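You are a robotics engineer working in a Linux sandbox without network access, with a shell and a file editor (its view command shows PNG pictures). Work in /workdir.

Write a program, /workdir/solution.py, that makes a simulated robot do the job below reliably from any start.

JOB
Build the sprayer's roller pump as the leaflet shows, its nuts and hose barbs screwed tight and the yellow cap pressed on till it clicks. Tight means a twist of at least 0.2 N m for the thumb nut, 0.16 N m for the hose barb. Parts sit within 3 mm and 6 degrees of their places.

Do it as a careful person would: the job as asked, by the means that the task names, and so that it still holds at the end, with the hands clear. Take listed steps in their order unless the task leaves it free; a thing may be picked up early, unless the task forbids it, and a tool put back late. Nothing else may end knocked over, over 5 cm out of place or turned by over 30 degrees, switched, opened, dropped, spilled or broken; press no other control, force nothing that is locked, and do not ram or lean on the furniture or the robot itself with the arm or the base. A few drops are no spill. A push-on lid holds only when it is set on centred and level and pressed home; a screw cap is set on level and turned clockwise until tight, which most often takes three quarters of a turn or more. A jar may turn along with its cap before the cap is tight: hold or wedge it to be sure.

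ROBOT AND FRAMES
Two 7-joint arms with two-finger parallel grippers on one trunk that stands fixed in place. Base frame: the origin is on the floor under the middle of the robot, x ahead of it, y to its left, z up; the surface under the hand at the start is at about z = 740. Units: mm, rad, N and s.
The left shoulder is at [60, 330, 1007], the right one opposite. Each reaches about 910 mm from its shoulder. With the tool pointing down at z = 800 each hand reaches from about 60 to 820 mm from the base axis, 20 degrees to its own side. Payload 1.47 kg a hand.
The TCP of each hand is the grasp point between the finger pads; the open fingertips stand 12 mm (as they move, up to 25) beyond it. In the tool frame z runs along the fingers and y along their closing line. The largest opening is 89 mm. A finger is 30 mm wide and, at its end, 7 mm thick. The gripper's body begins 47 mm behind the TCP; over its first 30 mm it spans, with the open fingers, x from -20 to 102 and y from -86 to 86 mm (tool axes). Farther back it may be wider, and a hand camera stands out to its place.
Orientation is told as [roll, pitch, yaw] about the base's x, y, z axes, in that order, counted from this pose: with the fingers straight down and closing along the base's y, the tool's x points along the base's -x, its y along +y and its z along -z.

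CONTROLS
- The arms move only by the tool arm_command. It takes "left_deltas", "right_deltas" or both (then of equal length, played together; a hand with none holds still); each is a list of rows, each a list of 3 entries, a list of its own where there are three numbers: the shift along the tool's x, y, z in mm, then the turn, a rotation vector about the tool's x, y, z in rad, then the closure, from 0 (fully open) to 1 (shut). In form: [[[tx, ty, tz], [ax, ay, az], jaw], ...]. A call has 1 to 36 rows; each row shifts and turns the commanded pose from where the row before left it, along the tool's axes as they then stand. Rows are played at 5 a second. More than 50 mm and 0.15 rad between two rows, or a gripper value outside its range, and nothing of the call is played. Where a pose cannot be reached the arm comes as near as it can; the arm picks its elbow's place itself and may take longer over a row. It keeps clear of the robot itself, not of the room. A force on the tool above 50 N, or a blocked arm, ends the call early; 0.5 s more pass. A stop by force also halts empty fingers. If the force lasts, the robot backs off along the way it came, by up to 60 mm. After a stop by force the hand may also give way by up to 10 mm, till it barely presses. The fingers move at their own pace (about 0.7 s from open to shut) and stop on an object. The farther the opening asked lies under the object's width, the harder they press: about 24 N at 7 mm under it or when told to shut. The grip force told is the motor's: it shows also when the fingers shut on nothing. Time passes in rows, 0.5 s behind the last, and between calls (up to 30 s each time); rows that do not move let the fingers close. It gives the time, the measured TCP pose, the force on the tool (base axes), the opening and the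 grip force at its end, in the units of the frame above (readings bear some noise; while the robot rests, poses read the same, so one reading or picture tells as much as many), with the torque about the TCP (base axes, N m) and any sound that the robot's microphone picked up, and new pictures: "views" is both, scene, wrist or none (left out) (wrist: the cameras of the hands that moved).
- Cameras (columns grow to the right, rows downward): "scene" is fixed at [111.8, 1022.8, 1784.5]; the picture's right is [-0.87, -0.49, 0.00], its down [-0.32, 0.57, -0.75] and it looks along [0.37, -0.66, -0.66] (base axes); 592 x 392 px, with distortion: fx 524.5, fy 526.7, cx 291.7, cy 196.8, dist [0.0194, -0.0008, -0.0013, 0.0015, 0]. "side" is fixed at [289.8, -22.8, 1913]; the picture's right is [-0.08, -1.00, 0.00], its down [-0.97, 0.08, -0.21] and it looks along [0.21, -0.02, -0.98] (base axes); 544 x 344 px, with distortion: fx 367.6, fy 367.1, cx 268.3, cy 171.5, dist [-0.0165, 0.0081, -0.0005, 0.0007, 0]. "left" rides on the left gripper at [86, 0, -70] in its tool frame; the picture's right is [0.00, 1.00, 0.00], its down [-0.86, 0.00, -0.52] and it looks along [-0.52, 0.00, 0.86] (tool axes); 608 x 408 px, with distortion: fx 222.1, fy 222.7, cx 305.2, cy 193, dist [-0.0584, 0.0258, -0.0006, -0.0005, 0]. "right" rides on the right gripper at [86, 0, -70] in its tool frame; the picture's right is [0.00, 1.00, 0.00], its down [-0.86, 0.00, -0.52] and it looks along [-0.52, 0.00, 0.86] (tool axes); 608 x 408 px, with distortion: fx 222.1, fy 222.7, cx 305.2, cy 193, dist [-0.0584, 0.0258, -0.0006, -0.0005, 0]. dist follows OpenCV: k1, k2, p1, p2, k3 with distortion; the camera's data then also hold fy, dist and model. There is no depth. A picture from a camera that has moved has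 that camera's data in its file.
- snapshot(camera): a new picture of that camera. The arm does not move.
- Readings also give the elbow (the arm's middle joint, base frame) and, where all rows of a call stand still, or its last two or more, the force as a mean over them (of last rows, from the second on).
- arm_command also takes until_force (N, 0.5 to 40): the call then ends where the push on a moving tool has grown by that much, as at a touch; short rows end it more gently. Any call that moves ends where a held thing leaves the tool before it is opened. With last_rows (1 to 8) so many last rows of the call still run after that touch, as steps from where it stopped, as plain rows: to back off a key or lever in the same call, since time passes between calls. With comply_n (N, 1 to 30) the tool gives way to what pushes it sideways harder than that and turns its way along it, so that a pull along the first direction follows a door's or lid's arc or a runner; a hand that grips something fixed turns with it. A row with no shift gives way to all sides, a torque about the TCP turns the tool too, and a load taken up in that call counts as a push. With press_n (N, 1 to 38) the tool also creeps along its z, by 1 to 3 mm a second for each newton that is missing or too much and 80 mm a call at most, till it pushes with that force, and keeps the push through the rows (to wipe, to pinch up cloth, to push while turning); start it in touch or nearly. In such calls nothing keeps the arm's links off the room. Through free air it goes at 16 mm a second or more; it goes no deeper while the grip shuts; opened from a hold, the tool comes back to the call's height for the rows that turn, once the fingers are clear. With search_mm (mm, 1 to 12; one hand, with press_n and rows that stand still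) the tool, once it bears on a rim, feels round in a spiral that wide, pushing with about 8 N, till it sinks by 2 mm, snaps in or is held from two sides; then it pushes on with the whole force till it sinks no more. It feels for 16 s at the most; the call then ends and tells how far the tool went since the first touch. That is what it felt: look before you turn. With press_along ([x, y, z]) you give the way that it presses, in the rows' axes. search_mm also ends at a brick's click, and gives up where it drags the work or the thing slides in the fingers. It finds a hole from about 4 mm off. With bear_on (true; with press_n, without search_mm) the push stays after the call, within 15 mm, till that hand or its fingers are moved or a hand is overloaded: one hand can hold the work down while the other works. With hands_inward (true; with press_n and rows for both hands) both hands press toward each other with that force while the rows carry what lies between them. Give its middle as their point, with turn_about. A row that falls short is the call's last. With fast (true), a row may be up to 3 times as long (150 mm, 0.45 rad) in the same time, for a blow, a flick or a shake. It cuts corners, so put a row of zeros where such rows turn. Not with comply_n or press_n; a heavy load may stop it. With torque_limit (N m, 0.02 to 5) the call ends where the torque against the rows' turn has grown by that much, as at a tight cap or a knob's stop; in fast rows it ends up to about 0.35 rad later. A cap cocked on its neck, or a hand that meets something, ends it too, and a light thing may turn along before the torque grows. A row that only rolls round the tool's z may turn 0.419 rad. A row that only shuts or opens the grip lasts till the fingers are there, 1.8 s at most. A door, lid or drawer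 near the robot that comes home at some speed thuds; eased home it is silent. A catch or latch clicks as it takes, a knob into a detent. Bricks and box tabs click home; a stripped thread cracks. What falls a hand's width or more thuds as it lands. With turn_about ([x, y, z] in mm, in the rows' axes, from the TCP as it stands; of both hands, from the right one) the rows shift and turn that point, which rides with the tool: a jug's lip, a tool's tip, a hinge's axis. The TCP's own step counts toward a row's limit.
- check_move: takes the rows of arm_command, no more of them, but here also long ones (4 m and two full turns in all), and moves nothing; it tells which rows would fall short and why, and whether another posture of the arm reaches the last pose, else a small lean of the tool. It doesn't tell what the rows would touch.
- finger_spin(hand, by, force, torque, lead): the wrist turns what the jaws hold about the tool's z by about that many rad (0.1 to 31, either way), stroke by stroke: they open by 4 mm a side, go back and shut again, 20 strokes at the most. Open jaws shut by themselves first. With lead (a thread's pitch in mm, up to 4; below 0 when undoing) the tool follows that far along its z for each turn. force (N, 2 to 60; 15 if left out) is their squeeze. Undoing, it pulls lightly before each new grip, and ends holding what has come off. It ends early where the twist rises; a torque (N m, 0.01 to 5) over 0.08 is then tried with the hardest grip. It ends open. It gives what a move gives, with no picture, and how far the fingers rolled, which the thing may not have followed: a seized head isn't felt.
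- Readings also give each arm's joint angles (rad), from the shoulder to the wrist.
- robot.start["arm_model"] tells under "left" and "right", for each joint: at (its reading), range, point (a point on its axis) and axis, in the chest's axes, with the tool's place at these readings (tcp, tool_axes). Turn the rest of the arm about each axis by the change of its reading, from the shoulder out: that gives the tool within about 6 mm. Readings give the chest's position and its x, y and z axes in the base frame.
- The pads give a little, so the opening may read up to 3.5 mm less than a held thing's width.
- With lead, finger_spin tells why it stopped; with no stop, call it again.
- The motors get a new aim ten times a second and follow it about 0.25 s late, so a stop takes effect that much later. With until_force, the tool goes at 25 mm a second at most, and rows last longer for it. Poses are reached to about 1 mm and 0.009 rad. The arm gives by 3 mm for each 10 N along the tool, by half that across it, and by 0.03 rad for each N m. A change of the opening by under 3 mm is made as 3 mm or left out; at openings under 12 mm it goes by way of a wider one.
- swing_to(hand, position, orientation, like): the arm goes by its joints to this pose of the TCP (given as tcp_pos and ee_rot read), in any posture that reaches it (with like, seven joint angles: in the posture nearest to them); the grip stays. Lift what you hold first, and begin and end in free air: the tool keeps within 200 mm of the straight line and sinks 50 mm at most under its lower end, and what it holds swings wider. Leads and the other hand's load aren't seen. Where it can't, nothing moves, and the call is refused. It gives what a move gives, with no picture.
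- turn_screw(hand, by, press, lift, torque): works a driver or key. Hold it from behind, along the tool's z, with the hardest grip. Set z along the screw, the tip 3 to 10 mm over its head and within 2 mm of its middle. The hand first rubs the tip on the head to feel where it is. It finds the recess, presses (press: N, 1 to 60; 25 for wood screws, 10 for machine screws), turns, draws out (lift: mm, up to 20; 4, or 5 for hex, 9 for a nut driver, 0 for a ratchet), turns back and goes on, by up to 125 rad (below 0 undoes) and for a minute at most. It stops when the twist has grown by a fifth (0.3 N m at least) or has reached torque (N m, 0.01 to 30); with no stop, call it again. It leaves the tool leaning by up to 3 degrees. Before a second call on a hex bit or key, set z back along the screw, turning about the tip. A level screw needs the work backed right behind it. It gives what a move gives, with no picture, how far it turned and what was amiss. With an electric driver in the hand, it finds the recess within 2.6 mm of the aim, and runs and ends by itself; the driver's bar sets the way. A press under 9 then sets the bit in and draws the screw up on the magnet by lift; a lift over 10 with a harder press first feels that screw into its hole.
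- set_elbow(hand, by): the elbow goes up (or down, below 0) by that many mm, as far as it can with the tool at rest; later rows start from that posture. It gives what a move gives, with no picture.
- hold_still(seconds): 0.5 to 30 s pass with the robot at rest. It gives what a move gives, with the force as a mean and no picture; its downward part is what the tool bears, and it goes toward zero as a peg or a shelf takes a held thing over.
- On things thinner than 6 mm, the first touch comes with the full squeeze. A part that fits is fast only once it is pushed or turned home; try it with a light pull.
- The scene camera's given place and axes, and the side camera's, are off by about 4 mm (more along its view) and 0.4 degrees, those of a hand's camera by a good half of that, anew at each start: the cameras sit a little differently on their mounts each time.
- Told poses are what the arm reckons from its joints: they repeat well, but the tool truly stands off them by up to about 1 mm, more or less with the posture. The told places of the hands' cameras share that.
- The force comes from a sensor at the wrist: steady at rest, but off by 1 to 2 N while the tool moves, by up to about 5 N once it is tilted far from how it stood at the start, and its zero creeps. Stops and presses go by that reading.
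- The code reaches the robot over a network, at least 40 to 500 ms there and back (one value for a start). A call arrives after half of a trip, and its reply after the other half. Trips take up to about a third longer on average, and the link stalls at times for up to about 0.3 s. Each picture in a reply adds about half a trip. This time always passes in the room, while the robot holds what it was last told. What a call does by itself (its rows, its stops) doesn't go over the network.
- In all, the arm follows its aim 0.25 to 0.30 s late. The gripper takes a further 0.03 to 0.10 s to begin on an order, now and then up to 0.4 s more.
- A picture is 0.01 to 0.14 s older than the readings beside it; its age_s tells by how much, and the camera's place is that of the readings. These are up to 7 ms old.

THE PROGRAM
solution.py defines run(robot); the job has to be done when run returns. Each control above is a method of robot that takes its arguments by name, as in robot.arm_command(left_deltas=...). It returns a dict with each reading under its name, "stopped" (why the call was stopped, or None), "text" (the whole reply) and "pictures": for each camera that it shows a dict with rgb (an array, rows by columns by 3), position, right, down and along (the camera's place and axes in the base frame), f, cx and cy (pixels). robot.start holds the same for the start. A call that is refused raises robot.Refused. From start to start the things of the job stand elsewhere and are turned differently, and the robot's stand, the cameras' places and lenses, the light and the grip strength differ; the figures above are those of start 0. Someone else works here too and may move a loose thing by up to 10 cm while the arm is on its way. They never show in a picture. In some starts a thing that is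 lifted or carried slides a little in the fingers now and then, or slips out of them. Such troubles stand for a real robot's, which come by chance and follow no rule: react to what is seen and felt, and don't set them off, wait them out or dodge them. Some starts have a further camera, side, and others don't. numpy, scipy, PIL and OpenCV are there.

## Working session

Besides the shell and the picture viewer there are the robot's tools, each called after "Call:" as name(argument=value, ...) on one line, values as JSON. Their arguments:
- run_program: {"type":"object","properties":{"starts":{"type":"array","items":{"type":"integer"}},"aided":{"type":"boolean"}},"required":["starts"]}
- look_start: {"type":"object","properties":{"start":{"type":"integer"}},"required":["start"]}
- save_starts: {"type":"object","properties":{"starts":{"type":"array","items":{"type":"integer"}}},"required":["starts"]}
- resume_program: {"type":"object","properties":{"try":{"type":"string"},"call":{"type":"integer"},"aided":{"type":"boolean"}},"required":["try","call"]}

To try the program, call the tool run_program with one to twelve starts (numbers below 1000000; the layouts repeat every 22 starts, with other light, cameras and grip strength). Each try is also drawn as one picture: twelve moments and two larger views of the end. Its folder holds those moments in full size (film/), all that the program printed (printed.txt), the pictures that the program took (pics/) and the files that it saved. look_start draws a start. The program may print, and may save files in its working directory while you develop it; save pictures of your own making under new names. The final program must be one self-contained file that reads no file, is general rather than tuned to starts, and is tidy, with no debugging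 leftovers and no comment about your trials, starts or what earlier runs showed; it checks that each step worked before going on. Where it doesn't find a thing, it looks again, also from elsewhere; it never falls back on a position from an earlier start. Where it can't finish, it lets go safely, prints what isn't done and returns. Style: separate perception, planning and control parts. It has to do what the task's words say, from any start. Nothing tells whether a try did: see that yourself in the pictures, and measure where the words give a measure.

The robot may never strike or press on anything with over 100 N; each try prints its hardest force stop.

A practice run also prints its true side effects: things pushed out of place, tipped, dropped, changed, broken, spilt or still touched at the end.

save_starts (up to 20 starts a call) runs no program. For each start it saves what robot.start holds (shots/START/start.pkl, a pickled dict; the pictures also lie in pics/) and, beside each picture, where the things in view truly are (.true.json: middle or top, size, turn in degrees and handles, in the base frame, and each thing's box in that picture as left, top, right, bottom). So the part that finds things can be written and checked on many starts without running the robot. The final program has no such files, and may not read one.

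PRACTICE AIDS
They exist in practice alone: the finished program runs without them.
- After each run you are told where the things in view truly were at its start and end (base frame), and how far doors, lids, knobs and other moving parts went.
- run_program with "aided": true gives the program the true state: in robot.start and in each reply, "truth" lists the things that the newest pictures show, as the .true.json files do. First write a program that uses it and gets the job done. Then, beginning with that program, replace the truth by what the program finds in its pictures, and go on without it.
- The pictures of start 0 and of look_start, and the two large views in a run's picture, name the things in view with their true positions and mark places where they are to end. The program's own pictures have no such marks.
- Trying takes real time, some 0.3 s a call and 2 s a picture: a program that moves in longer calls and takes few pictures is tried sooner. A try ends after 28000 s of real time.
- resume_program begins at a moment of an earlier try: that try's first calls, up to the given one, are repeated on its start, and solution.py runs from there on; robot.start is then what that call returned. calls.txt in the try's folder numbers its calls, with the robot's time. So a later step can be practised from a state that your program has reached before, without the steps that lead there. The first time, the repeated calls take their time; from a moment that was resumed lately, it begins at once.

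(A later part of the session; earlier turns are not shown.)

```bash
cd /workdir && cat src/14_kinds* src/20_view*
```

```text
class Kind:
    """A kind of thing: its shape and colour, and the tilts at which it can rest on a level top.

    period is the turn about its axis after which it looks the same, 0 for a round thing.
    levels are the heights at which other things can rest on it.
    spots are (colour, points, weight): the points show in that colour, or do not if the weight is below 0.
    """

    def __init__(self, name, count, shape, colour, tilts=(0,), period=0.0, levels=(), two_ended=False):
        self.name, self.count, self.shape, self.colour = name, count, shape, colour
        self.tilts, self.period, self.levels, self.two_ended = np.radians(tilts), period, levels, two_ended
        self.height = float(shape.corners[:, 2].max())
        self.spots = self.skin_spots()
        self.skin = np.vstack([np.linspace(*np.split(solid.corners(), 2), 9).reshape(-1, 3) for solid in shape.solids])

    def rests(self):
        """Lists of rotations in which the thing can rest: one for each tilt and, if it leans, each half circle."""
        step = min(0.3, 9 / self.shape.reach)
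        spins = np.linspace(0, self.period, int(np.ceil(self.period / step)) or 1, endpoint=False)
        for tilt in self.tilts:
            if tilt % np.pi == 0:
                yield [turn(Z * spin) @ turn(Y * tilt) for spin in spins]
                continue
            for yaws in np.split(np.arange(24) * np.pi / 12, 2)[self.two_ended:]:
                yield [turn(Z * yaw) @ turn(Y * tilt) @ turn(Z * spin)
                       for yaw in yaws for spin in (spins if self.shape.reach > 50 else [0])]

    def skin_spots(self):
        """The thing's colour is to show just under its skin, and not a little way outside it."""
        depth = float(np.clip(self.shape.reach / 20, 1.5, 3))
        low, high = self.shape.corners.min(0) - 4 * depth, self.shape.corners.max(0) + 4 * depth
        points = np.random.default_rng(0).uniform(low, high, (6000, 3))
        distance = self.shape.distance(points) / depth
        count = int(np.clip(2.5 * self.shape.reach, 50, 150))
        return [(self.colour, points[(distance < -0.7) & (distance > -2)][:count], 1.5),
                (self.colour, points[(distance > 1.5) & (distance < 3) & (points[:, 2] > 0)][:count], -0.6)]


PUMP = Kind('pump body', 1, BODY, 'red', period=np.pi, levels=(BASE_TOP,))
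PUMP.spots = [('red', np.vstack([ring(14.5, PORT_TOP, 8, port) for port in PORTS]), 0.5),
              ('pale', ring(59, FACE, 24), 0.5),
              ('table', box(-72, 72, -127, 127, 0, 4).corners(), -0.3),
              ('table', box(-84, 84, -139, 139, 0, 4).corners(), 0.3)]
ROLLER_RACK = Kind('rack', 1, RACK, 'wood', period=np.pi, levels=(4.0, 15.0))
ROTOR_BLOCK = Kind('block', 1, BLOCK, 'wood', period=np.pi / 2, levels=(6.3, 24.3))
ROTOR = Kind('rotor', 1, Shape([SlottedDrum(41.5, STUB, 61.6, SLOTS, SLOT_RADIUS, 10.0), Tube(7.5, 0, 111, chamfer=1.5)]),
             'brown', tilts=(0, 25, 90), period=2 * np.pi / SLOTS)
ROLLER = Kind('roller', SLOTS, Shape([Tube(9.5, 0, 44, chamfer=1.2)]), 'pale', tilts=(0, 90), two_ended=True)
PLATE = Kind('end plate', 1,
             Shape([Tube(67.5, 0, PLATE_THICKNESS, 17.7), Tube(23.6, PLATE_THICKNESS - 1, BOSS_TOP, 17.7),
                    Tube(20, 0, POCKET_FLOOR, 8.0, plain=True)],
                   [circle_edge(8.0, POCKET_FLOOR)] + [circle_edge(4.6, PLATE_THICKNESS, stud) for stud in STUDS]),
             'pale', period=np.pi / 2)
NUT = Kind('thumb nut', len(STUDS), Shape([Tube(7.8, 0, 11.5, 4.0), Tube(12.7, 11, 23, 4.0)]), 'yellow',
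           tilts=(0, 90, 180))
SEAL = Kind('seal', 1, Shape([Tube(17.3, 0, 8, 7.6)]), 'dark', two_ended=True)
BEARING = Kind('bearing', 1,
               Shape([Tube(17.5, 0, 11, 7.6)], [circle_edge(r, z) for r in (10.6, 14.7) for z in (0, 11)]),
               'shiny', two_ended=True)
BARB = Kind('hose barb', len(PORTS),
            Shape([Tube(9.2, 0, 12), Prism(ring(15.4, 0, 6, phase=np.pi / 6), 11.4, 24.6), Tube(9.4, 24, 52)],
                  [circle_edge(6.3, z) for z in (0, 52)]),
            'dark', tilts=(0, 97.4), period=np.pi / 3)
CAP = Kind('cap', 1, Shape([Tube(12.2, 0, 21.5)]), 'yellow', tilts=(0, 90))
NUT.spots.append(('yellow', ring(1, NUT.height, 3), -0.4))
CAP.spots.append(('yellow', ring(1, CAP.height, 3), 0.6))
ROTOR.spots[0] = ('brown', np.vstack([ring(r, z, SLOTS, phase=np.pi / SLOTS) for r in (18, 28, 38) for z in (22, 58)]), 1.0)
ROTOR.spots.append(('grey', np.vstack([ring(3, z, 3) for z in (85, 97, 108)]), 1.0))
PLATE.spots.append(('pale', STUDS + 0.7 * PLATE_THICKNESS * Z, -0.4))
TENT = Kind('leaflet', 1, LEAFLET, 'pale')
PARTS = (ROTOR, PLATE, ROLLER, NUT, CAP, BEARING, BARB, SEAL)


class Thing:
    """A thing of some kind at a pose."""

    def __init__(self, kind, pose):
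        self.kind, self.pose = kind, pose

    @property
    def middle(self):
        return apply(self.pose, self.kind.shape.middle)

    @property
    def axis(self):
        return self.pose[:3, 2]

    @property
    def corners(self):
        return apply(self.pose, self.kind.shape.corners)

    def distance(self, points):
        return self.kind.shape.distance(apply(inverse(self.pose), points))

    def hides(self, points, eye):
        back = inverse(self.pose)
        return self.kind.shape.hides(apply(back, points), apply(back, eye))


# ======================================================================================================================
# Perception
# ======================================================================================================================

TABLE_COLOUR = np.array([92.0, 118.0, 102.0])
DOUBTFUL, LIKELY, SURE = 0.7, 0.98, 1.15
MOUNT_SPREAD = np.array([2.5, 2.5, 2.5, 0.005, 0.005, 0.005])

# Tests on a pixel's redness log(R/G), blueness log(B/G) and brightness (the table's is 1), after white balance.
COLOURS = {
    'table': lambda red, blue, light: red < -0.125,
    'pale': lambda red, blue, light: (abs(red) < 0.125) & (blue > -0.3) & (light > 0.78),
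    'dark': lambda red, blue, light: (red > -0.125) & (red < 0.2) & (blue > -0.3) & (light < 0.82),
    'yellow': lambda red, blue, light: (red > -0.1) & (blue < -0.27) & (blue < -0.13 - 1.7 * red) & (light > 0.3),
    'wood': lambda red, blue, light: (red > 0.11) & (blue < -0.08) & (blue > -0.13 - 1.7 * red) & (light > 0.8),
    'brown': lambda red, blue, light: (red > 0.08) & (blue < 0.2 - 0.55 * red) & (light < 1.05),
    'grey': lambda red, blue, light: abs(red) < 0.125,
    'shiny': lambda red, blue, light: (red > -0.1) & (blue > -0.15 - 0.9 * red) & (light > 0.7),
    'red': lambda red, blue, light: (red > 0.5) & (blue > -0.3),
}


class Camera:
    """A hand's camera: its pose in the tool frame, and its last known colour balance."""

    def __init__(self, picture, tool):
        axes = np.column_stack([picture['right'], picture['down'], picture['along']])
        self.mount = inverse(tool) @ frame(picture['position'], Rotation.from_matrix(axes).as_matrix())
        self.gain = np.ones(3)

    def balance(self, rgb):
        """Sets the gains that give the table its known colour, if enough of it shows."""
        pixels = rgb[::2, ::2].reshape(-1, 3) + 1.0
        pixels = pixels[pixels[:, 1] > 35]
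        green = np.log(pixels[:, 1] / pixels[:, 0]) + 0.5 * np.log(pixels[:, 1] / pixels[:, 2])
        greenest = np.sort(green)[-1000:].min(initial=1)
        if greenest > 0.15:
            self.gain = TABLE_COLOUR / np.median(pixels[green > greenest - 0.15], axis=0)


class View:
    """One picture of a hand's camera, rid of its distortion."""

    def __init__(self, picture, camera, tool, width):
        self.camera, self.tool, self.width = camera, tool, width
        self.lens = np.array([[picture['f'], 0, picture['cx']], [0, picture['fy'], picture['cy']], [0, 0, 1]])
        self.size = picture['rgb'].shape[1::-1]
        camera.balance(picture['rgb'])
        source, _ = cv2.initUndistortRectifyMap(self.lens, np.asarray(picture['dist'], float), None, self.lens,
                                                self.size, cv2.CV_32FC2)
        image = cv2.remap((picture['rgb'] * camera.gain).astype(np.float32), source, None, cv2.INTER_CUBIC)
        self.image = cv2.GaussianBlur(image, (0, 0), 0.6)
        self.inside = ((source > 0) & (source < np.subtract(self.size, 1))).all(axis=2)
        self.remount()

    def remount(self):
        """Takes over the camera's place on its mount as now known."""
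        self.pose = self.tool @ self.camera.mount
        self.eye = self.pose[:3, 3]
        self.matrix = self.lens @ inverse(self.pose)[:3]
        covered = (~self.inside).astype(np.uint8)
        for solid in gripper(round(self.width)).solids[:6]:
            pixels = self.project(apply(self.tool @ GRIPPER_IN_TOOL, solid.corners()))
            cv2.fillConvexPoly(covered, cv2.convexHull(pixels.round().astype(np.int32)), 1)
        covered[int(0.86 * self.size[1]):] = 1
        covered[0] = covered[:, 0] = covered[:, -1] = 1
        self.clear = cv2.dilate(covered, np.ones((7, 7), np.uint8)) == 0
        self.masks = {}

    def project(self, points):
        seen = points @ self.matrix[:, :3].T + self.matrix[:, 3]
        return seen[..., :2] / np.maximum(seen[..., 2:], 1)

    def places(self, points):
        """Where points fall in the flattened picture; points outside it fall on its border."""
        u, v, w = self.matrix[:, :3] @ points.reshape(-1, 3).T + self.matrix[:, 3:]
        w = np.maximum(w, 1)
        columns = np.minimum(np.maximum(u / w + 0.5, 0), self.size[0] - 1).astype(np.int32)
        rows = np.minimum(np.maximum(v / w + 0.5, 0), self.size[1] - 1).astype(np.int32)
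        return (rows * self.size[0] + columns).reshape(points.shape[:-1])

    def rays(self, pixels):
        flat = (np.asarray(pixels, float) - self.lens[:2, 2]) / np.diag(self.lens)[:2]
        return unit(np.concatenate([flat, np.ones_like(flat[..., :1])], axis=-1)) @ self.pose[:3, :3].T

    def at_height(self, pixels, z):
        rays = self.rays(pixels)
        return self.eye + rays * (z - self.eye[2]) / np.minimum(rays[..., 2:], -0.05)

    def mask(self, colour):
        if colour not in self.masks:
            r, g, b = cv2.split(np.maximum(self.image, 0) + 2)
            self.masks[colour] = COLOURS[colour](np.log(r / g), np.log(b / g), g / TABLE_COLOUR[1]) & self.clear
        return self.masks[colour]

    def sees(self, points, others=()):
        """Which points show in the picture, covered neither by the gripper nor by other things."""
        seen = self.clear.take(self.places(points))
        for other in others:
            if seen.any():
                seen[seen] = ~other.hides(points[seen], self.eye)
        return seen

    def nearest_edges(self, pixels, normals, span):
        """Offsets (px) along the normals to the picture's nearest strong edges, and the strengths of these."""
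        offsets = np.arange(-round(2 * span) - 2, round(2 * span) + 3) / 2
        profile = 0
        for side in (-1, 0, 1):
            line = (pixels + side * normals[:, ::-1] * [-1, 1])[:, None] + normals[:, None] * offsets[:, None]
            profile = profile + cv2.remap(self.image, line.astype(np.float32), None, cv2.INTER_CUBIC) / 3
        slope = norm(profile[:, 2:] - profile[:, :-2])
        before, here, after = slope[:, :-2], slope[:, 1:-1], slope[:, 2:]
        offsets = offsets[2:-2]
        merit = np.where((here > before) & (here >= after), np.sqrt(here) * np.exp(-(offsets / span) ** 2 / 0.72), 0)
        best = np.arange(len(pixels)), merit.argmax(axis=1)
        bend = np.minimum(before[best] - 2 * here[best] + after[best], -1e-6)
        fine = np.clip(0.25 * (before[best] - after[best]) / bend, -0.5, 0.5)
        return offsets[best[1]] + fine, np.where(merit[best] > 0, here[best], 0)


def in_the_way(thing, others, eye):
    """The other things that come near the line of sight to a thing."""
    middle = thing.middle
    length = norm(eye - middle)
    toward = (eye - middle) / length
    near = []
    for other in others:
        away = other.middle - middle
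        miss = norm(away - toward * np.clip(away @ toward, 0, length))
        if other is not thing and miss < other.kind.shape.reach + thing.kind.shape.reach:
            near.append(other)
    return near


def outline(thing, view, others):
    """The thing's edges that the view shows, as points and tangents."""
    eye = apply(inverse(thing.pose), view.eye)
    points, tangents = thing.kind.shape.edges(eye)
    shown = view.sees(apply(thing.pose, points))
    shown[shown] = ~thing.kind.shape.hides(points[shown], eye)
    points, tangents = apply(thing.pose, points[shown]), tangents[shown] @ thing.pose[:3, :3].T
    shown = view.sees(points, in_the_way(thing, others, view.eye))
    return points[shown], tangents[shown]


def edge_equations(thing, view, points, tangents, span):
    """How far the picture's edges lie from the thing's, and how that changes as the thing or the camera moves."""
    pixels = view.project(points)
    along = unit(view.project(points + 0.1 * tangents) - pixels)
    normals = along[:, ::-1] * [1, -1]
    misses, strengths = view.nearest_edges(pixels, normals, span)
    pull = np.column_stack([np.sum((view.project(points + 0.1 * axis) - pixels) * normals, 1) / 0.1
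                            for axis in (X, Y, Z)])
    by_thing = np.hstack([pull, np.cross(points - thing.middle, pull)])
    axes = view.pose[:3, :3]
    by_camera = -np.hstack([pull @ axes, np.cross(points - view.eye, pull) @ axes])
    return misses, np.clip((strengths - 4) / 14, 0, 1), by_thing, by_camera


def resting_spread(thing, place=6.0, height=0.4):
    """How far a thing on a level top may be off, as a 6x6 covariance of shift and turn."""
    spread = np.diag([place ** 2, place ** 2, height ** 2, 0.003 ** 2, 0.003 ** 2, 0])
    upright = abs(thing.axis[2]) > 0.99
    if not upright or thing.kind.period:
        spread[5, 5] = 0.15 ** 2
    if not upright:
        tipping = unit(np.cross(Z, thing.axis))
        spread[3:, 3:] += 0.02 ** 2 * np.outer(tipping, tipping)
        if thing.kind is ROTOR:
            spread[3:, 3:] += 0.15 ** 2 * np.outer(thing.axis, thing.axis)
    return spread + 1e-8 * np.eye(6)


def fit(things, spread, views, others=(), spans=(5, 3.5, 2.5, 1.5, 1.5), camera=None):
    """Moves the things, and the camera on its mount if one is given, until their edges lie on the pictures' edges.

    spread is the covariance of the things' shifts and turns. Returns the share of the edges that are borne out.
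    """
    size = 6 * len(things) + 6
    stiffness = np.linalg.inv(block_diag(spread, np.diag(MOUNT_SPREAD ** 2)))
    moved, borne_out = np.zeros(size), 0.0
    for span in spans:
        rows, misses, weights = [], [], []
        for (k, thing), view in itertools.product(enumerate(things), views):
            points, tangents = outline(thing, view, [*things, *others])
            if len(points) > 3:
                zoom = max(1.0, view.lens[0, 0] / norm(thing.middle - view.eye)) if span > 2 else 1.0
                miss, weight, by_thing, by_camera = edge_equations(thing, view, points, tangents, span * zoom)
                row = np.zeros((len(points), size))
                row[:, 6 * k:6 * k + 6] = by_thing
                row[:, -6:] = by_camera * (view.camera is camera)
                rows.append(row / zoom), misses.append(miss / zoom), weights.append(weight)
        if not rows:
            return 0.0
        rows, misses, weights = np.vstack(rows), np.concatenate(misses), np.concatenate(weights)
        step = np.zeros(size)
        for _ in range(6):
            trust = weights / (1 + ((misses - rows @ step) / (0.25 * span)) ** 2)
            step = np.linalg.solve(rows.T @ (rows * trust[:, None]) + stiffness,
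                                   rows.T @ (trust * misses) - stiffness @ moved)
        moved += step
        for thing, own in zip(things, step.reshape(-1, 6)):
            thing.pose = shifted(turned(thing.pose, own[3:], thing.middle), own[:3])
        if camera:
            camera.mount = camera.mount @ frame(step[-6:-3], turn(step[-3:]))
            for view in views:
                view.remount()
        borne_out = float(np.mean(weights * (abs(misses - rows @ step) < 0.9)))
    return borne_out


def colour_share(colour, points, views, others=()):
    """For each point, the share of the views in which it shows in this colour."""
    hits, counts = 0.0, 0.0
    for view in views:
        places = view.places(points)
        seen = view.sees(points[0], others)[None] if others else view.clear.take(places)
        hits, counts = hits + (seen & view.mask(colour).take(places)), counts + seen
    return (hits + 0.005) / (counts + 0.01)


def likeness(kind, poses, views, others=()):
    """How well poses agree with the pictures' colours, 1 at best. A single pose may have others in front of it."""
    score = 1.0
    for colour, points, weight in kind.spots:
        points = points @ poses[:, :3, :3].transpose(0, 2, 1) + poses[:, None, :3, 3]
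        share = colour_share(colour, points, views, others)
        score = score - abs(weight) * (1 - share if weight > 0 else share ** 3).mean(axis=1)
    return score


def examine(thing, views, others, place=6.0):
    """Fits a resting thing to the views. Returns a score of how well its edges and colours are borne out."""
    edges = fit([thing], resting_spread(thing, place), views, others)
    tall = [other for other in others if other.kind.height > 50]
    return edges + likeness(thing.kind, thing.pose[None], views, tall)[0]


def best_views(point, views, others, count=5):
    """The views that show a point from nearest and steepest."""
    around = point + np.vstack([ring(8, 0, 4), [[0, 0, 0]]])
    clear = [view for view in views if view.sees(around, others).sum() >= 4]
    return sorted(clear, key=lambda view: norm(view.eye - point) / unit(view.eye - point)[2] ** 2)[:count]


def blobs(colour, view, least, most):
    """The middles of patches of a colour that would cover between least and most square mm of the table."""
    mask = cv2.morphologyEx(view.mask(colour).astype(np.uint8), cv2.MORPH_OPEN, np.ones((2, 2), np.uint8))
    if colour == 'red':
        mask = cv2.morphologyEx(mask, cv2.MORPH_CLOSE, np.ones((31, 31), np.uint8))
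    _, _, stats, middles = cv2.connectedComponentsWithStats(mask)
    for area, pixel in zip(stats[1:, cv2.CC_STAT_AREA], middles[1:]):
        if area > 15:
            a, b, c = view.at_height(pixel + np.array([[0, 0], [1, 0], [0, 1]]), TABLE + 15)
            if least < area * norm(np.cross(b - a, c - a)) < most:
                yield pixel


def levels_under(point, fixtures):
    """The heights at which something may rest near a point."""
    levels = [TABLE]
    for fixture in fixtures:
        if fixture.distance(np.array([[point[0], point[1], TABLE + 1]]))[0] < 20:
            levels += [TABLE + level for level in fixture.kind.levels]
    return levels


def guess_rest(kind, rotations, level, view, pixel, views):
    """The resting thing of a kind, near a pixel's line of sight, that agrees best with the views; and its likeness."""
    poses = []
    for rotation in rotations:
        middle = rotation @ kind.spots[0][1].mean(axis=0)
        lift = level - (kind.shape.corners @ rotation[2]).min()
        poses.append(frame(view.at_height(pixel, lift + middle[2]) - middle, rotation))
    poses = np.array(poses)
    for stage, step in enumerate(np.geomspace(max(6, kind.shape.reach / 5), 1.5, 3 + int(kind.shape.reach / 50))):
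        poses = np.repeat(poses, 9, axis=0)
        poses[:, :2, 3] += np.tile(list(itertools.product((-step, 0, step), repeat=2)), (len(poses) // 9, 1))
        scores = likeness(kind, poses, views)
        poses = poses[np.argsort(-scores)[:max(60 >> stage, 8)]]
    return Thing(kind, poses[0]), float(scores.max())


def overlap(thing, others):
    inner = apply(thing.pose, thing.kind.spots[0][1])
    return any(np.mean(other.distance(inner) < -1.5) > 0.1 for other in others)


def borne(thing, others):
    """Whether the table or another thing lies right under the thing's lowest points."""
    corners = thing.corners
    lowest = corners[corners[:, 2] < corners[:, 2].min() + 1]
    return lowest[0, 2] < TABLE + 2 or any(other.distance(lowest.mean(axis=0)) < 3 for other in others)


def on_bench(point):
    return 230 < point[0] < 1000 and abs(point[1]) < 900


def detect(kinds, views, known, wanted=on_bench, enough=None):
    """Finds resting things of some kinds that share a colour. Returns them with their scores, the surest first."""
    colour, reach = kinds[0].colour, max(kind.shape.reach for kind in kinds)
    seeds = [(view, pixel) for view in views for pixel in blobs(colour, view, 0.15 * reach ** 2, 4 * reach ** 2)]
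    seeds.sort(key=lambda seed: seed[0].rays(seed[1])[2])
    found, tried = [], []
    for view, pixel in seeds:
        spot = view.at_height(pixel, TABLE + 20)
        if not wanted(spot) or sum(norm(spot - other) < 0.5 * reach for other in tried) > 1:
            continue
        others = known + [thing for _, thing in found]
        if any(other.hides(spot[None] - 10 * unit(view.eye - spot), view.eye)[0]
               for other in others if other.kind.colour == colour or other.kind.height > 30):
            continue
        tried.append(spot)
        close = best_views(spot, views, known) or [view]
        guesses = [guess_rest(kind, rotations, level, view, pixel, close[:4])
                   for kind in kinds for rotations in kind.rests() for level in levels_under(spot, known)]
        guesses = [(thing, score) for thing, score in guesses if borne(thing, known) and not overlap(thing, others)]
        candidates = []
        for thing, score in guesses:
            if score > max(0.2, max(score for _, score in guesses) - 0.2):
                candidates.append((examine(thing, close, others), thing))
        if candidates and max(score for score, _ in candidates) > DOUBTFUL:
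            found.append(max(candidates, key=lambda pair: pair[0]))
        if sum(score > SURE for score, _ in found) == (enough or sum(kind.count for kind in kinds)):
            break
    return sorted(found, key=lambda pair: -pair[0])


class Bench:
    """The table top as far as the views show it, with the leaflet and whatever else stands about on it."""

    PITCH, CORNER = 5.0, np.array([150.0, -950.0, TABLE])

    def __init__(self, views):
        self.cells = self.grid(190, 400) + self.CORNER
        bare = np.any([view.mask('table').take(view.places(self.cells)) for view in views], axis=0)
        labels, _ = ndimage.label(ndimage.binary_opening(bare, iterations=2))
        top = self.cells[labels == 1 + np.bincount(labels.ravel(), minlength=2)[1:].argmax()]
        self.top = Prism(cv2.convexHull(top[:, :2].astype(np.float32))[:, 0], -1e4, 1e4)
        self.covered = ~bare & (self.top.distance(self.cells) < 0)

    def grid(self, *counts):
        return np.moveaxis(np.indices((*counts, 1)), 0, -1)[:, :, 0] * self.PITCH

    def holds(self, points, margin=10):
        return self.top.distance(np.asarray(points)) < -margin

    def leaflet(self):
        """The leaflet is known by its foot edge, with covered table behind it and bare table before and beside it."""
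        half, finds = LEAFLET_WIDTH / 2 - self.PITCH, []
        for yaw in np.radians(np.arange(-45, 46)):
            local = (self.grid(101, 101) - [50 * self.PITCH, 50 * self.PITCH, 0]) @ turn(Z * yaw)
            under = box(0, 40, -half, half, -1, 1).distance(local) < 0
            around = (box(-25, 40, -half - 25, half + 25, -1, 1).distance(local) < 0) & ~under
            scores = cv2.filter2D(self.covered.astype(np.float32), -1, under / under.sum() - around / around.sum())
            finds.append((scores.max(), yaw, self.cells.reshape(-1, 3)[scores.argmax()]))
        score, yaw, place = max(finds, key=lambda find: find[0])
        return [Thing(TENT, frame(place - 2 * heading(yaw), turn(Z * yaw)) @ LEAFLET_STANDING)] * int(score > 0.6)

    def clutter(self, known):
        """Columns over the wider patches of covered table that no known thing explains."""
        unexplained = self.covered.copy()
        for thing in known:
            shadow = Prism(cv2.convexHull(thing.corners[:, :2].astype(np.float32))[:, 0], -1e4, 1e4)
            unexplained[unexplained] = shadow.distance(self.cells[unexplained]) > (90 if thing.kind is TENT else 15)
        labels, count = ndimage.label(ndimage.binary_opening(unexplained, np.ones((9, 9))))
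        plans = [cv2.convexHull(self.cells[labels == 1 + k, :2].astype(np.float32))[:, 0] for k in range(count)]
        return [Thing(Kind('clutter', 1, Shape([Prism(plan, 0, 200)]), 'pale'), frame(TABLE * Z)) for plan in plans]
```

```bash
cd /workdir && cat src/25_world* src/30_plan*
```

```text
class World:
    """What is known of the bench: the pump, the parts in it, the loose parts, and the things to keep clear of."""

    def __init__(self, pump):
        self.pump, self.bench = pump, None
        self.fixtures, self.seated, self.loose, self.doubtful = [], [], [], []

    @property
    def things(self):
        return [self.pump, *self.seated, *self.fixtures, *self.loose]

    def besides(self, *things):
        return [other for other in self.things if other not in things]

    def lacking(self, kind):
        return kind.count - sum(thing.kind is kind for thing in self.things)

    def open_ground(self, point):
        return self.bench.holds(point) and all(fixture.distance(point) > 3 for fixture in self.fixtures
                                               if not fixture.kind.levels)

    def add_found(self, kinds, views, into):
        """Looks for things of some kinds in the views and adds as many as are lacking."""
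        for _, group in itertools.groupby(kinds, key=lambda kind: kind.colour if kind is not PLATE else None):
            group = [kind for kind in group if self.lacking(kind)]
            if group:
                for score, thing in detect(group, views, self.things, self.open_ground, sum(map(self.lacking, group))):
                    (into if score > LIKELY and self.lacking(thing.kind) else self.doubtful).append(thing)

    def map_bench(self, views):
        """Finds everything on the bench that is not yet in the pump."""
        self.bench = Bench(views)
        self.fixtures, self.loose, self.doubtful = self.bench.leaflet(), [], []
        self.add_found((ROLLER_RACK, ROTOR_BLOCK), views, self.fixtures)
        self.add_found(PARTS, views, self.loose)
        self.fixtures += self.bench.clutter(self.things)

    def confirm(self, thing, views):
        """Fits a loose part to close views. If it is not in its place, it is forgotten and sought anew in them."""
        if examine(thing, views, self.besides(thing), 3.0) > LIKELY:
            return True
        self.loose.remove(thing)
        self.add_found([thing.kind], views, self.loose)
        return False

    def shows_top(self, thing, radius, views):
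        """Whether a circle on top of a thing shows in the thing's colour."""
        points = apply(thing.pose, ring(radius, thing.kind.height, 24))
        return colour_share(thing.kind.colour, points[None], views, self.besides(thing)).mean() > 0.7

    def locate_pump(self, views, others=()):
        """Fits the pump and the parts in it to the views, as one piece but for the rotor's turn and a little play."""
        things = [self.pump] + [thing for thing in self.seated if thing.kind in (ROTOR, PLATE)]
        spread = np.kron(np.ones((len(things),) * 2), np.diag([2.0, 2.0, 1.5, 0, 0, 0]) ** 2)
        play = {PUMP: (0.01, 0.002), ROTOR: (0.15, 0.1), PLATE: (0.3, 0.01)}
        spread += block_diag(*[np.diag([shift, shift, 0.05, 0.001, 0.001, spin]) ** 2
                               for shift, spin in (play[thing.kind] for thing in things)])
        before = self.pump.pose
        borne_out = fit(things, spread, views, [*self.besides(*things), *others], spans=(3, 2.5, 1.5, 1.5))
        for thing in self.seated:
            if thing not in things:
                thing.pose = self.pump.pose @ inverse(before) @ thing.pose
        return borne_out


# ======================================================================================================================
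# Planning
# ======================================================================================================================

FACINGS = np.arange(24) * np.pi / 12
HALF_FINGER = 15.3


@dataclass(frozen=True)
class Grip:
    """The stretch of a part that the fingers take: its width, its ends, and how far along it the tips go."""
    width: float
    low: float
    high: float
    depth: float
    on_shoulder: bool = False


GRIPS = {ROTOR: Grip(15, 61.6, 111, 31, True), ROLLER: Grip(19, 0, 44, 14), PLATE: Grip(47.2, 8, 24, 14, True),
         NUT: Grip(25.4, 11, 23, 11), SEAL: Grip(34.6, 0, 8, 6.5), BEARING: Grip(35, 0, 11, 8),
         BARB: Grip(18.8, 24.6, 52, 24, True), CAP: Grip(24.4, 0, 21.5, 13.5)}


@dataclass(frozen=True)
class Thread:
    """How far a part advances in one turn, and the twist (N m) that makes it tight."""
    lead: float
    tight: float


THREADS = {NUT: Thread(1.25, 0.2), BARB: Thread(2.0, 0.16)}


@dataclass(frozen=True)
class Seat:
    """A part's place in the pump, with heights over the pump's base.

    The part's base is at height when seated, at entry when it begins to go in, and at release when the fingers have
    brought it in as far as a push can. rim is the height of what surrounds a part that sinks in.
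    """
    kind: Kind
    index: int
    height: float
    entry: float
    release: float
    rim: float = 0.0

    @property
    def top(self):
        """Where fingertips come to rest on the seated part or its rim."""
        return max(self.height + self.kind.height, self.rim)

    def pose(self, world):
        pump = world.pump.pose
        if self.kind is ROLLER:
            rotor = next(thing for thing in world.seated if thing.kind is ROTOR)
            slot = heading(azimuth(rotor.pose[:3, 0]) + 2 * np.pi * self.index / SLOTS)
            widest = BORE_RADIUS - GRIPS[ROLLER].width / 2 + slot @ pump[:3, :2] @ BORE_CENTRE
            place = rotor.pose[:3, 3] + slot * min((SLOT_RADIUS - 0.5 + widest) / 2, SLOT_RADIUS + 1)
        else:
            place = apply(pump, {NUT: STUDS, BARB: PORTS}.get(self.kind, np.zeros((1, 3)))[self.index])
        return frame([*place[:2], pump[2, 3] + self.height], turn(Z * azimuth(pump[:3, 0])))


SHAFT_TOP = FLOOR - STUB + ROTOR.height
POCKET, POCKET_RIM = FACE + POCKET_FLOOR, FACE + BOSS_TOP

# The leaflet's steps, in its order.
SEATS = [Seat(kind, index, *heights) for kind, *heights in (
    (ROTOR, FLOOR - STUB, FACE - STUB, FLOOR - STUB),
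    (ROLLER, FLOOR, FACE, FLOOR + GRIPS[ROLLER].depth + 2.5, FACE),
    (PLATE, FACE, SHAFT_TOP, FACE),
    (NUT, FACE + PLATE_THICKNESS, STUD_TOP, STUD_TOP - 7),
    (SEAL, POCKET, SHAFT_TOP, POCKET_RIM, POCKET_RIM),
    (BEARING, POCKET + SEAL.height, SHAFT_TOP, POCKET_RIM - 2, POCKET_RIM),
    (BARB, PORT_TOP - THREAD_LENGTH, PORT_TOP, PORT_TOP - 5.5),
    (CAP, SHAFT_TOP - 16, SHAFT_TOP, SHAFT_TOP - 15)) for index in range(kind.count)]


@dataclass
class Grasp:
    """A way to take a part: the tool's pose, the part's width once held, its span as it lies, the opening for it."""
    tool: np.ndarray
    width: float
    span: float
    opening: float = 0.0
    cost: float = 0.0

    @property
    def neat(self):
        return self.span == self.width


@dataclass
class Plan:
    """One hand takes a part and lets go of it with the tool at release: in a seat, or else on the table."""
    hand: str
    thing: Thing
    grasp: Grasp
    release: np.ndarray
    cost: float
    seat: Seat = None

    @property
    def goal(self):
        """The part's pose when it is let go."""
        return self.release @ inverse(self.grasp.tool) @ self.thing.pose


def tool_pose(position, facing, lean=0.0):
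    """The tool pointing down with its camera toward facing; a lean above 0 raises the camera."""
    return frame(position, turn(Z * (facing + np.pi)) @ turn(Y * lean) @ TOOL_DOWN)


def nearest_to(points, thing, within):
    near = points[norm(points - thing.middle) < thing.kind.shape.reach + within]
    return float(thing.distance(near).min()) if len(near) else within


def room(tool, opening, obstacles, load=None, balls=None, enough=25.0):
    """How much nearer the gripper, its load and the arm could safely come to the table or an obstacle."""
    fingers, rest = (apply(tool, points) for points in gripper_skin(round(opening)))
    groups = [(fingers, 1.0), (rest, 5.0)]
    groups += [] if load is None else [(apply(tool, load), 1.0)]
    groups += [] if balls is None else [(balls, 60.0)]
    least = min([enough, rest[:, 2].min() - TABLE - 6] + ([] if balls is None else [balls[:, 2].min() - TABLE - 70]))
    for obstacle in obstacles:
        if norm(obstacle.middle - tool[:3, 3]) < obstacle.kind.shape.reach + 420:
            least = min(least, *(nearest_to(points, obstacle, enough + gap) - gap for points, gap in groups))
    return least


def room_from_above(tool, opening, obstacles, balls):
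    """The room that there is on the way straight down to a pose."""
    least = room(tool, opening, obstacles, balls=balls)
    for rise in (15, 35):
        if least > 0:
            least = min(least, room(shifted(tool, rise * Z), opening, obstacles))
    return least


def crowding(least_room):
    return 6 / (least_room + 1.5)


def side_grasp(thing, facing, lean, aside=0.0):
    """The fingers close across the part's axis, which lies so far aside from their middle."""
    grip, tool = GRIPS[thing.kind], tool_pose((0, 0, 0), facing, lean)
    along, across = tool[:3, 2] @ thing.axis, norm(np.cross(tool[:3, 2], thing.axis))
    place = grip.high - grip.depth if along < 0 else grip.low + grip.depth
    if grip.on_shoulder:
        back = HALF_FINGER * across if along < 0 else HALF_FINGER * (1 + along) / max(across, 0.1)
        place = max(grip.high - grip.depth, grip.low + 1 + back)
    lying = abs(thing.axis[2]) < 0.5
    tip = apply(thing.pose, place * Z) + 5 * lying * tool[:3, 2]
    short = max(0.0, thing.corners[:, 2].min() + 1.5 + HALF_FINGER * abs(np.sin(lean)) - tip[2])
    if lean > 0 and not lying:
        slide = min(short / np.sin(lean), 10.0)
        tip, short = tip + slide * tool[:3, 0], short - slide * np.sin(lean)
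    tool[:3, 3] = tip + short * Z - fingertip(grip.width) * tool[:3, 2] + aside * tool[:3, 0]
    return Grasp(tool, grip.width, grip.width, cost=2 * abs(lean) + abs(aside) / 9) if place < grip.high + 4 else None


def neat_grasps(thing):
    """Grasps that hold a part in a known way."""
    tilt, toward = tilt_of(thing.pose), azimuth(thing.axis)
    if np.sin(tilt) < 0.07:
        leans = np.radians((0, 12, 24, 33, 42) if tilt < 1 else (0, 30, 45))
        found = [side_grasp(thing, facing, lean) for facing in FACINGS for lean in leans]
    elif tilt < 0.7:
        found = [side_grasp(thing, toward + flip, sign * tilt + more)
                 for flip, sign in ((np.pi, 1), (0, -1)) for more in (0, 0.3, 0.6)]
    else:
        found = [side_grasp(thing, toward + flip, lean)
                 for flip in (0, np.pi) for lean in np.radians((-34, -30, -25, 0, 15, 30, 42))]
    return [grasp for grasp in found if grasp]


def rough_grasp(thing, tool, spot):
    """The fingers close round a spot on a lying part's axis, and the part swivels into line between them."""
    slant = abs(tool[:3, 1] @ thing.axis)
    width = GRIPS[thing.kind].width if slant < 0.7 else thing.kind.height
    tool = frame(apply(thing.pose, spot * Z) + (4 - fingertip(width)) * tool[:3, 2], tool[:3, :3])
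    skin = apply(inverse(tool) @ thing.pose, thing.kind.skin)
    between = skin[abs(skin[:, 0]) < HALF_FINGER + 2.5, 1]
    if 0.7 < slant < 0.95 or len(between) < 0.15 * len(skin):
        return None
    tool = tool @ frame(Y * (between.min() + between.max()) / 2)
    span = np.ptp(between)
    low = min(apply(tool, gripper_skin(round(gap))[0])[:, 2].min() for gap in (width, span + 7))
    sunk = max(0.0, thing.corners[:, 2].min() + 1.2 - low)
    off_centre = abs(apply(inverse(tool), thing.middle)[0])
    cost = 2 + 2 * tilt_of(tool @ frame(rotation=TOOL_DOWN)) + 3 * min(slant, 1 - slant) + off_centre / 15
    return Grasp(shifted(tool, sunk * Z), width, span, cost=cost) if sunk < 3 else None


def awkward_grasps(thing):
    """More grasps, for a part that lies in a narrow place or far off. They only serve to move it."""
    if abs(thing.axis[2]) > 0.5:
        found = [side_grasp(thing, facing, lean, aside) for facing in np.append(FACINGS, FACINGS + np.pi / 24)
                 for lean, aside in [(0, -9), (0, 9), (0.3, -9), (0.3, 9), (0.5, 0), (0.75, 0), (0.88, 0), (1, 0)]
                 if tilt_of(thing.pose) < 0.07]
    else:
        tools = [tool_pose((0, 0, 0), azimuth(thing.axis) + facing, lean) @ frame(rotation=turn(X * roll))
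                 for facing in FACINGS for lean in (-0.3, 0, 0.3, 0.55, 0.8, 1) for roll in (-0.33, 0, 0.33)]
        found = [rough_grasp(thing, tool, spot) for tool in tools for spot in np.linspace(-4, thing.kind.height + 4, 5)]
    return [grasp for grasp in found if grasp]


class Planner:
    """Chooses hands, grasps, places and ways."""

    def __init__(self, world, arms):
        self.world, self.arms = world, arms
        self.shunned = []

    def shun(self, plan):
        """Makes other plans preferred to one that has failed."""
        self.shunned += [(plan.hand, plan.grasp.tool), (plan.hand, plan.release)]

    def reachable(self, hand, tools, rise):
        """For tool poses: the postures, which of them serve with room above, and what they cost."""
        tools = np.array(tools)
        angles, fine = self.arms[hand].solve(np.concatenate([tools, frame(rise * Z) @ tools]))
        angles, fine = angles[:len(tools)], fine.reshape(2, -1).all(axis=0)
        strain = 2 * np.maximum(0, 1 - angles[:, 3]) + 2 * np.maximum(0, 0.3 - angles[:, 5])
        for tried in (tool for other, tool in self.shunned if other == hand):
            strain += 1.5 * ((norm(tools[:, :3, 3] - tried[:3, 3]) < 25) & (tools[:, :3, 0] @ tried[:3, 0] > 0.9))
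        return angles, fine, strain + 0.15 * abs(angles[:, 6]) + 0.2 * abs(angles[:, 4])

    def free_grasps(self, hand, thing, grasps):
        """Those of the grasps that the hand can make, the best first."""
        if not grasps:
            return
        angles, fine, strain = self.reachable(hand, [grasp.tool for grasp in grasps], 40)
        costs = strain + [grasp.cost for grasp in grasps]
        obstacles, waiting = self.world.besides(thing), []
        for k in sorted(np.flatnonzero(fine), key=lambda k: costs[k]):
            while waiting and waiting[0].cost < costs[k] + crowding(25):
                yield waiting.pop(0)
            grasp, balls = grasps[k], self.arms[hand].balls(angles[k])[0]
            for gap, extra in ((7, 0), (3.5, 0.8)):
                opening = min(grasp.span + 2 * gap, 88)
                least = room_from_above(grasp.tool, opening, obstacles, balls)
                if least > 0:
                    waiting.append(replace(grasp, opening=opening, cost=costs[k] + extra + crowding(least)))
                if least > 4:
                    break
            waiting.sort(key=lambda free: free.cost)
        yield from waiting

    def best_release(self, hand, thing, grasp, goals, costs, gap, rise):
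        """The best of the tool poses that bring the part to one of the goals: cost and index, or None."""
        tools = np.array(goals) @ inverse(thing.pose) @ grasp.tool
        angles, fine, strain = self.reachable(hand, tools, rise)
        costs = strain + costs + 0.1 * abs(angles[:, 6] - self.arms[hand].solve(grasp.tool)[0][0, 6])
        obstacles, best = self.world.besides(thing), None
        for k in sorted(np.flatnonzero(fine), key=lambda k: costs[k])[:60]:
            if best and best[0] < costs[k] + crowding(8):
                break
            balls = self.arms[hand].balls(angles[k])[0]
            least = room_from_above(shifted(tools[k], 3 * Z), grasp.width + 2 * gap, obstacles, balls)
            if least > 0 and (not best or costs[k] + crowding(least) < best[0]):
                best = costs[k] + crowding(least), k, tools[k]
        return best

    def seat_release(self, hand, thing, grasp, seat):
        period = thing.kind.period if thing.kind is not BARB else 0
        spins = np.arange(0, 2 * np.pi - 0.01, period) if period else FACINGS
        above = shifted(seat.pose(self.world), (seat.release - seat.height) * Z)
        goals = [turned(above, Z * spin) for spin in spins]
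        return self.best_release(hand, thing, grasp, goals, 0, 3.5, seat.entry - seat.release + 10)

    def serves(self, hand, seat):
        """Whether the hand could put a part into the seat."""
        thing = Thing(seat.kind, seat.pose(self.world))
        facing = azimuth(thing.middle - self.arms[hand].shoulder)
        return self.seat_release(hand, thing, side_grasp(thing, facing, 0), seat) is not None

    def into_seat(self, hand, thing, seats):
        """A plan that takes the part along its axis and puts it straight into one of the seats."""
        grasps = [grasp for grasp in neat_grasps(thing) if grasp.tool[:3, 2] @ thing.axis < -0.995]
        for grasp in itertools.islice(self.free_grasps(hand, thing, grasps), 5):
            for seat in seats:
                best = self.seat_release(hand, thing, grasp, seat)
                if best:
                    return Plan(hand, thing, grasp, best[2], grasp.cost + best[0], seat)
        return None

    def free_spots(self, thing, hands):
        """Places on the table, clear of everything else, that one of the hands reaches with ease; the nearest first."""
        spots = np.array([(x, y, TABLE) for x in range(320, 720, 35) for y in range(-520, 700, 35)])
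        spots = spots[self.world.bench.holds(spots, 70)]
        away = np.array([norm((spots - self.arms[hand].shoulder)[:, :2]) for hand in hands])
        spots = spots[((away > 360) & (away < 640)).any(axis=0)]
        gaps = np.min([other.distance(spots + 10 * Z) for other in self.world.besides(thing)], axis=0)
        gaps -= thing.kind.shape.reach
        costs = (norm(spots - thing.middle) + 0.5 * norm(spots - self.world.pump.middle)) / 300 + 30 / (gaps.clip(1) + 5)
        order = [k for k in np.argsort(costs) if gaps[k] > 20]
        return spots[order], costs[order]

    def table_releases(self, hand, thing, grasp, takers, upright):
        """Plans that set a grasped part down within the takers' reach: standing, or else lying, each turned anew."""
        spots, costs = self.free_spots(thing, takers)
        near = np.flatnonzero(norm((spots - self.arms[hand].shoulder)[:, :2]) < 680)[:30:3]
        rotation = set_down(thing, grasp, upright)
        if rotation is None or not len(near):
            return
        base = -rotation @ thing.kind.shape.middle * [1, 1, 0] - (thing.kind.shape.corners @ rotation[2]).min() * Z
        goals = [frame(spots[k], turn(Z * yaw)) @ frame(base, rotation) for k in near for yaw in FACINGS]
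        extra = np.repeat(costs[near], len(FACINGS))
        for _ in range(1 if upright else 12):
            best = self.best_release(hand, thing, grasp, goals, extra, 6, 60)
            if not best:
                break
            yield Plan(hand, thing, grasp, best[2], grasp.cost + best[0] + 3)
            extra[best[1] % len(FACINGS)::len(FACINGS)] += 5

    def onto_table(self, hand, thing, grasps, takers, upright):
        """Plans that take a part with one of the grasps and set it down within the takers' reach."""
        grasps = [grasp for grasp in grasps if set_down(thing, grasp, upright) is not None]
        for grasp in itertools.islice(self.free_grasps(hand, thing, grasps), 6):
            yield from self.table_releases(hand, thing, grasp, takers, upright)

    def put_away(self, hand, thing, grasp):
        """A plan that sets a held part down anywhere, or None."""
        plans = (self.table_releases(hand, thing, grasp, [hand], upright) for upright in (True, False))
        return next(itertools.chain.from_iterable(plans), None)

    def plan(self, things, seats, last_hand):
        """The next move that brings one of the parts nearer to one of the seats, or None."""
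        hands = sorted(self.arms, key=lambda hand: hand != last_hand)
        served = {hand: list(itertools.islice((seat for seat in seats if self.serves(hand, seat)), 2))
                  for hand in hands}
        takers = [hand for hand in hands if served[hand]]
        for hand in hands:
            nearest = sorted(things, key=lambda thing: norm(thing.middle - self.arms[hand].shoulder))
            plans = (self.into_seat(hand, thing, served[hand]) for thing in nearest if served[hand])
            if plan := next((plan for plan in plans if plan), None):
                return plan
        for grasps_of, thing in itertools.product((neat_grasps, awkward_grasps), things if takers else []):
            if plan := self.bring_nearer(thing, grasps_of(thing), hands, takers):
                return plan
        for thing in things if takers else []:
            if plan := self.clear_around(thing, hands):
                return plan
        return None

    def clear_around(self, thing, hands):
        """A plan that takes the nearest loose neighbour away from a part."""
        gaps = {other: other.distance(thing.middle) for other in self.world.loose if other is not thing}
        for other in sorted((other for other in gaps if gaps[other] < 90), key=gaps.get):
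            if plan := self.bring_nearer(other, neat_grasps(other) + awkward_grasps(other), hands, hands):
                return plan
        return None

    def bring_nearer(self, thing, grasps, hands, takers):
        """A plan that stands the part within the takers' reach, or lays it where it can be stood up."""
        neat = [grasp for grasp in grasps if grasp.neat]
        plans = [plan for hand in hands if (plan := next(self.onto_table(hand, thing, neat, takers, True), None))]
        if plans:
            return min(plans, key=lambda plan: plan.cost)
        for hand in hands:
            for plan in self.onto_table(hand, thing, grasps, hands, False):
                if self.can_stand(thing, plan, takers):
                    return plan
        return None

    def can_stand(self, thing, plan, takers):
        """Whether the part can be stood up from where the plan leaves it."""
        pose, thing.pose = thing.pose, plan.goal
        possible = any(next(self.onto_table(hand, thing, neat_grasps(thing), takers, True), None) for hand in self.arms)
        thing.pose = pose
        return possible

    def lookout(self, hand, thing, preferred=None):
        """A tool pose from which the hand's camera has the clearest view of a thing; the preferred one if it serves."""
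        arm, others = self.arms[hand], self.world.besides(thing)
        points = apply(thing.pose, thing.kind.spots[0][1])
        bearing = azimuth(thing.middle - arm.shoulder)
        choices = [] if preferred is None else [preferred]
        choices += [tool_pose(thing.middle + height * Z, bearing + facing)
                    for height in (110, 160) for facing in sorted(wrap(FACINGS[::2]), key=abs)]
        best = -np.inf, None
        for tool in map(arm.within_reach, choices):
            eye = apply(tool, CAMERA_IN_TOOL)
            hidden = np.any([other.hides(points, eye) for other in others], axis=0).mean()
            merit = 1 - hidden + min(0.0, room(tool, 50, [thing, *others]))
            if merit > 0.8:
                return tool
            best = max(best, (merit, tool), key=lambda pair: pair[0])
        return best[1]

    def way(self, hand, start, angles, goal, opening, load):
        """Poses to pass through, straight up from the start first and straight down to the goal last."""
        arm, obstacles = self.arms[hand], self.world.things
        skin = np.vstack([gripper_skin(round(opening))[0]] + ([] if load is None else [load]))
        best = -np.inf, None
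        for pull, floor in itertools.product((0, 130), TABLE + np.array([65, 90, 120, 155, 200])):
            ends = [arm.within_reach(shifted(pose, max(0, floor - apply(pose, skin)[:, 2].min()) * Z))
                    for pose in (start, goal)]
            postures = list(arm.solve(ends)[0])
            if ends[0][2, 3] < start[2, 3] + 1:
                ends[0], postures[0] = start, angles
            if pull:
                middle = arm.forward(np.mean(postures, axis=0)[None])[0][0]
                ends.insert(1, shifted(middle, pull * unit((arm.shoulder - middle[:3, 3]) * [1, 1, 0])))
                posture, fine = arm.solve(ends[1])
                if not fine[0]:
                    continue
                postures.insert(1, posture[0])
            path = np.vstack([np.linspace(a, b, 4 + int(12 * abs(b - a)[:4].max() + 3 * abs(b - a)[4:].max()))
                              for a, b in zip(postures, postures[1:])])
            tools = arm.forward(path)[0]
            rooms = [min(room(tool, opening, obstacles, load, balls), apply(tool, skin)[:, 2].min() - TABLE - 10)
                     for tool, balls in zip(tools, arm.balls(path))]
            merit = min(rooms) - min(22, rooms[0] - 2, rooms[-1] - 2) if min(rooms) > 8 else min(rooms) - 22
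            if merit >= 0:
                return ends
            best = max(best, (merit, ends), key=lambda pair: pair[0])
        return best[1]


def set_down(thing, grasp, upright):
    """The part's rotation, standing or else lying, after a turn about the fingers' closing line; None if there is none."""
    closing, rotation = grasp.tool[:3, 1], thing.pose[:3, :3]
    if abs(closing @ thing.axis) > 0.5:
        return None if upright else rotation
    if upright:
        flipped = thing.kind.two_ended and grasp.tool[:3, 2] @ thing.axis > 0
        change = turn_onto(thing.axis, -Z if flipped else Z)
    elif thing.axis[2] < -0.7:
        change = turn_onto(thing.axis, -unit(grasp.tool[:3, 2] * [1, 1, 0] + 1e-6 * X))
    else:
        change = np.eye(3) if thing.axis[2] < 0.5 else None
    if change is None:
        return None
    pointing, camera = change @ grasp.tool[:3, 2], change @ grasp.tool[:3, 0]
    return change @ rotation if pointing[2] < -0.4 and camera[2] > -0.58 else None
```

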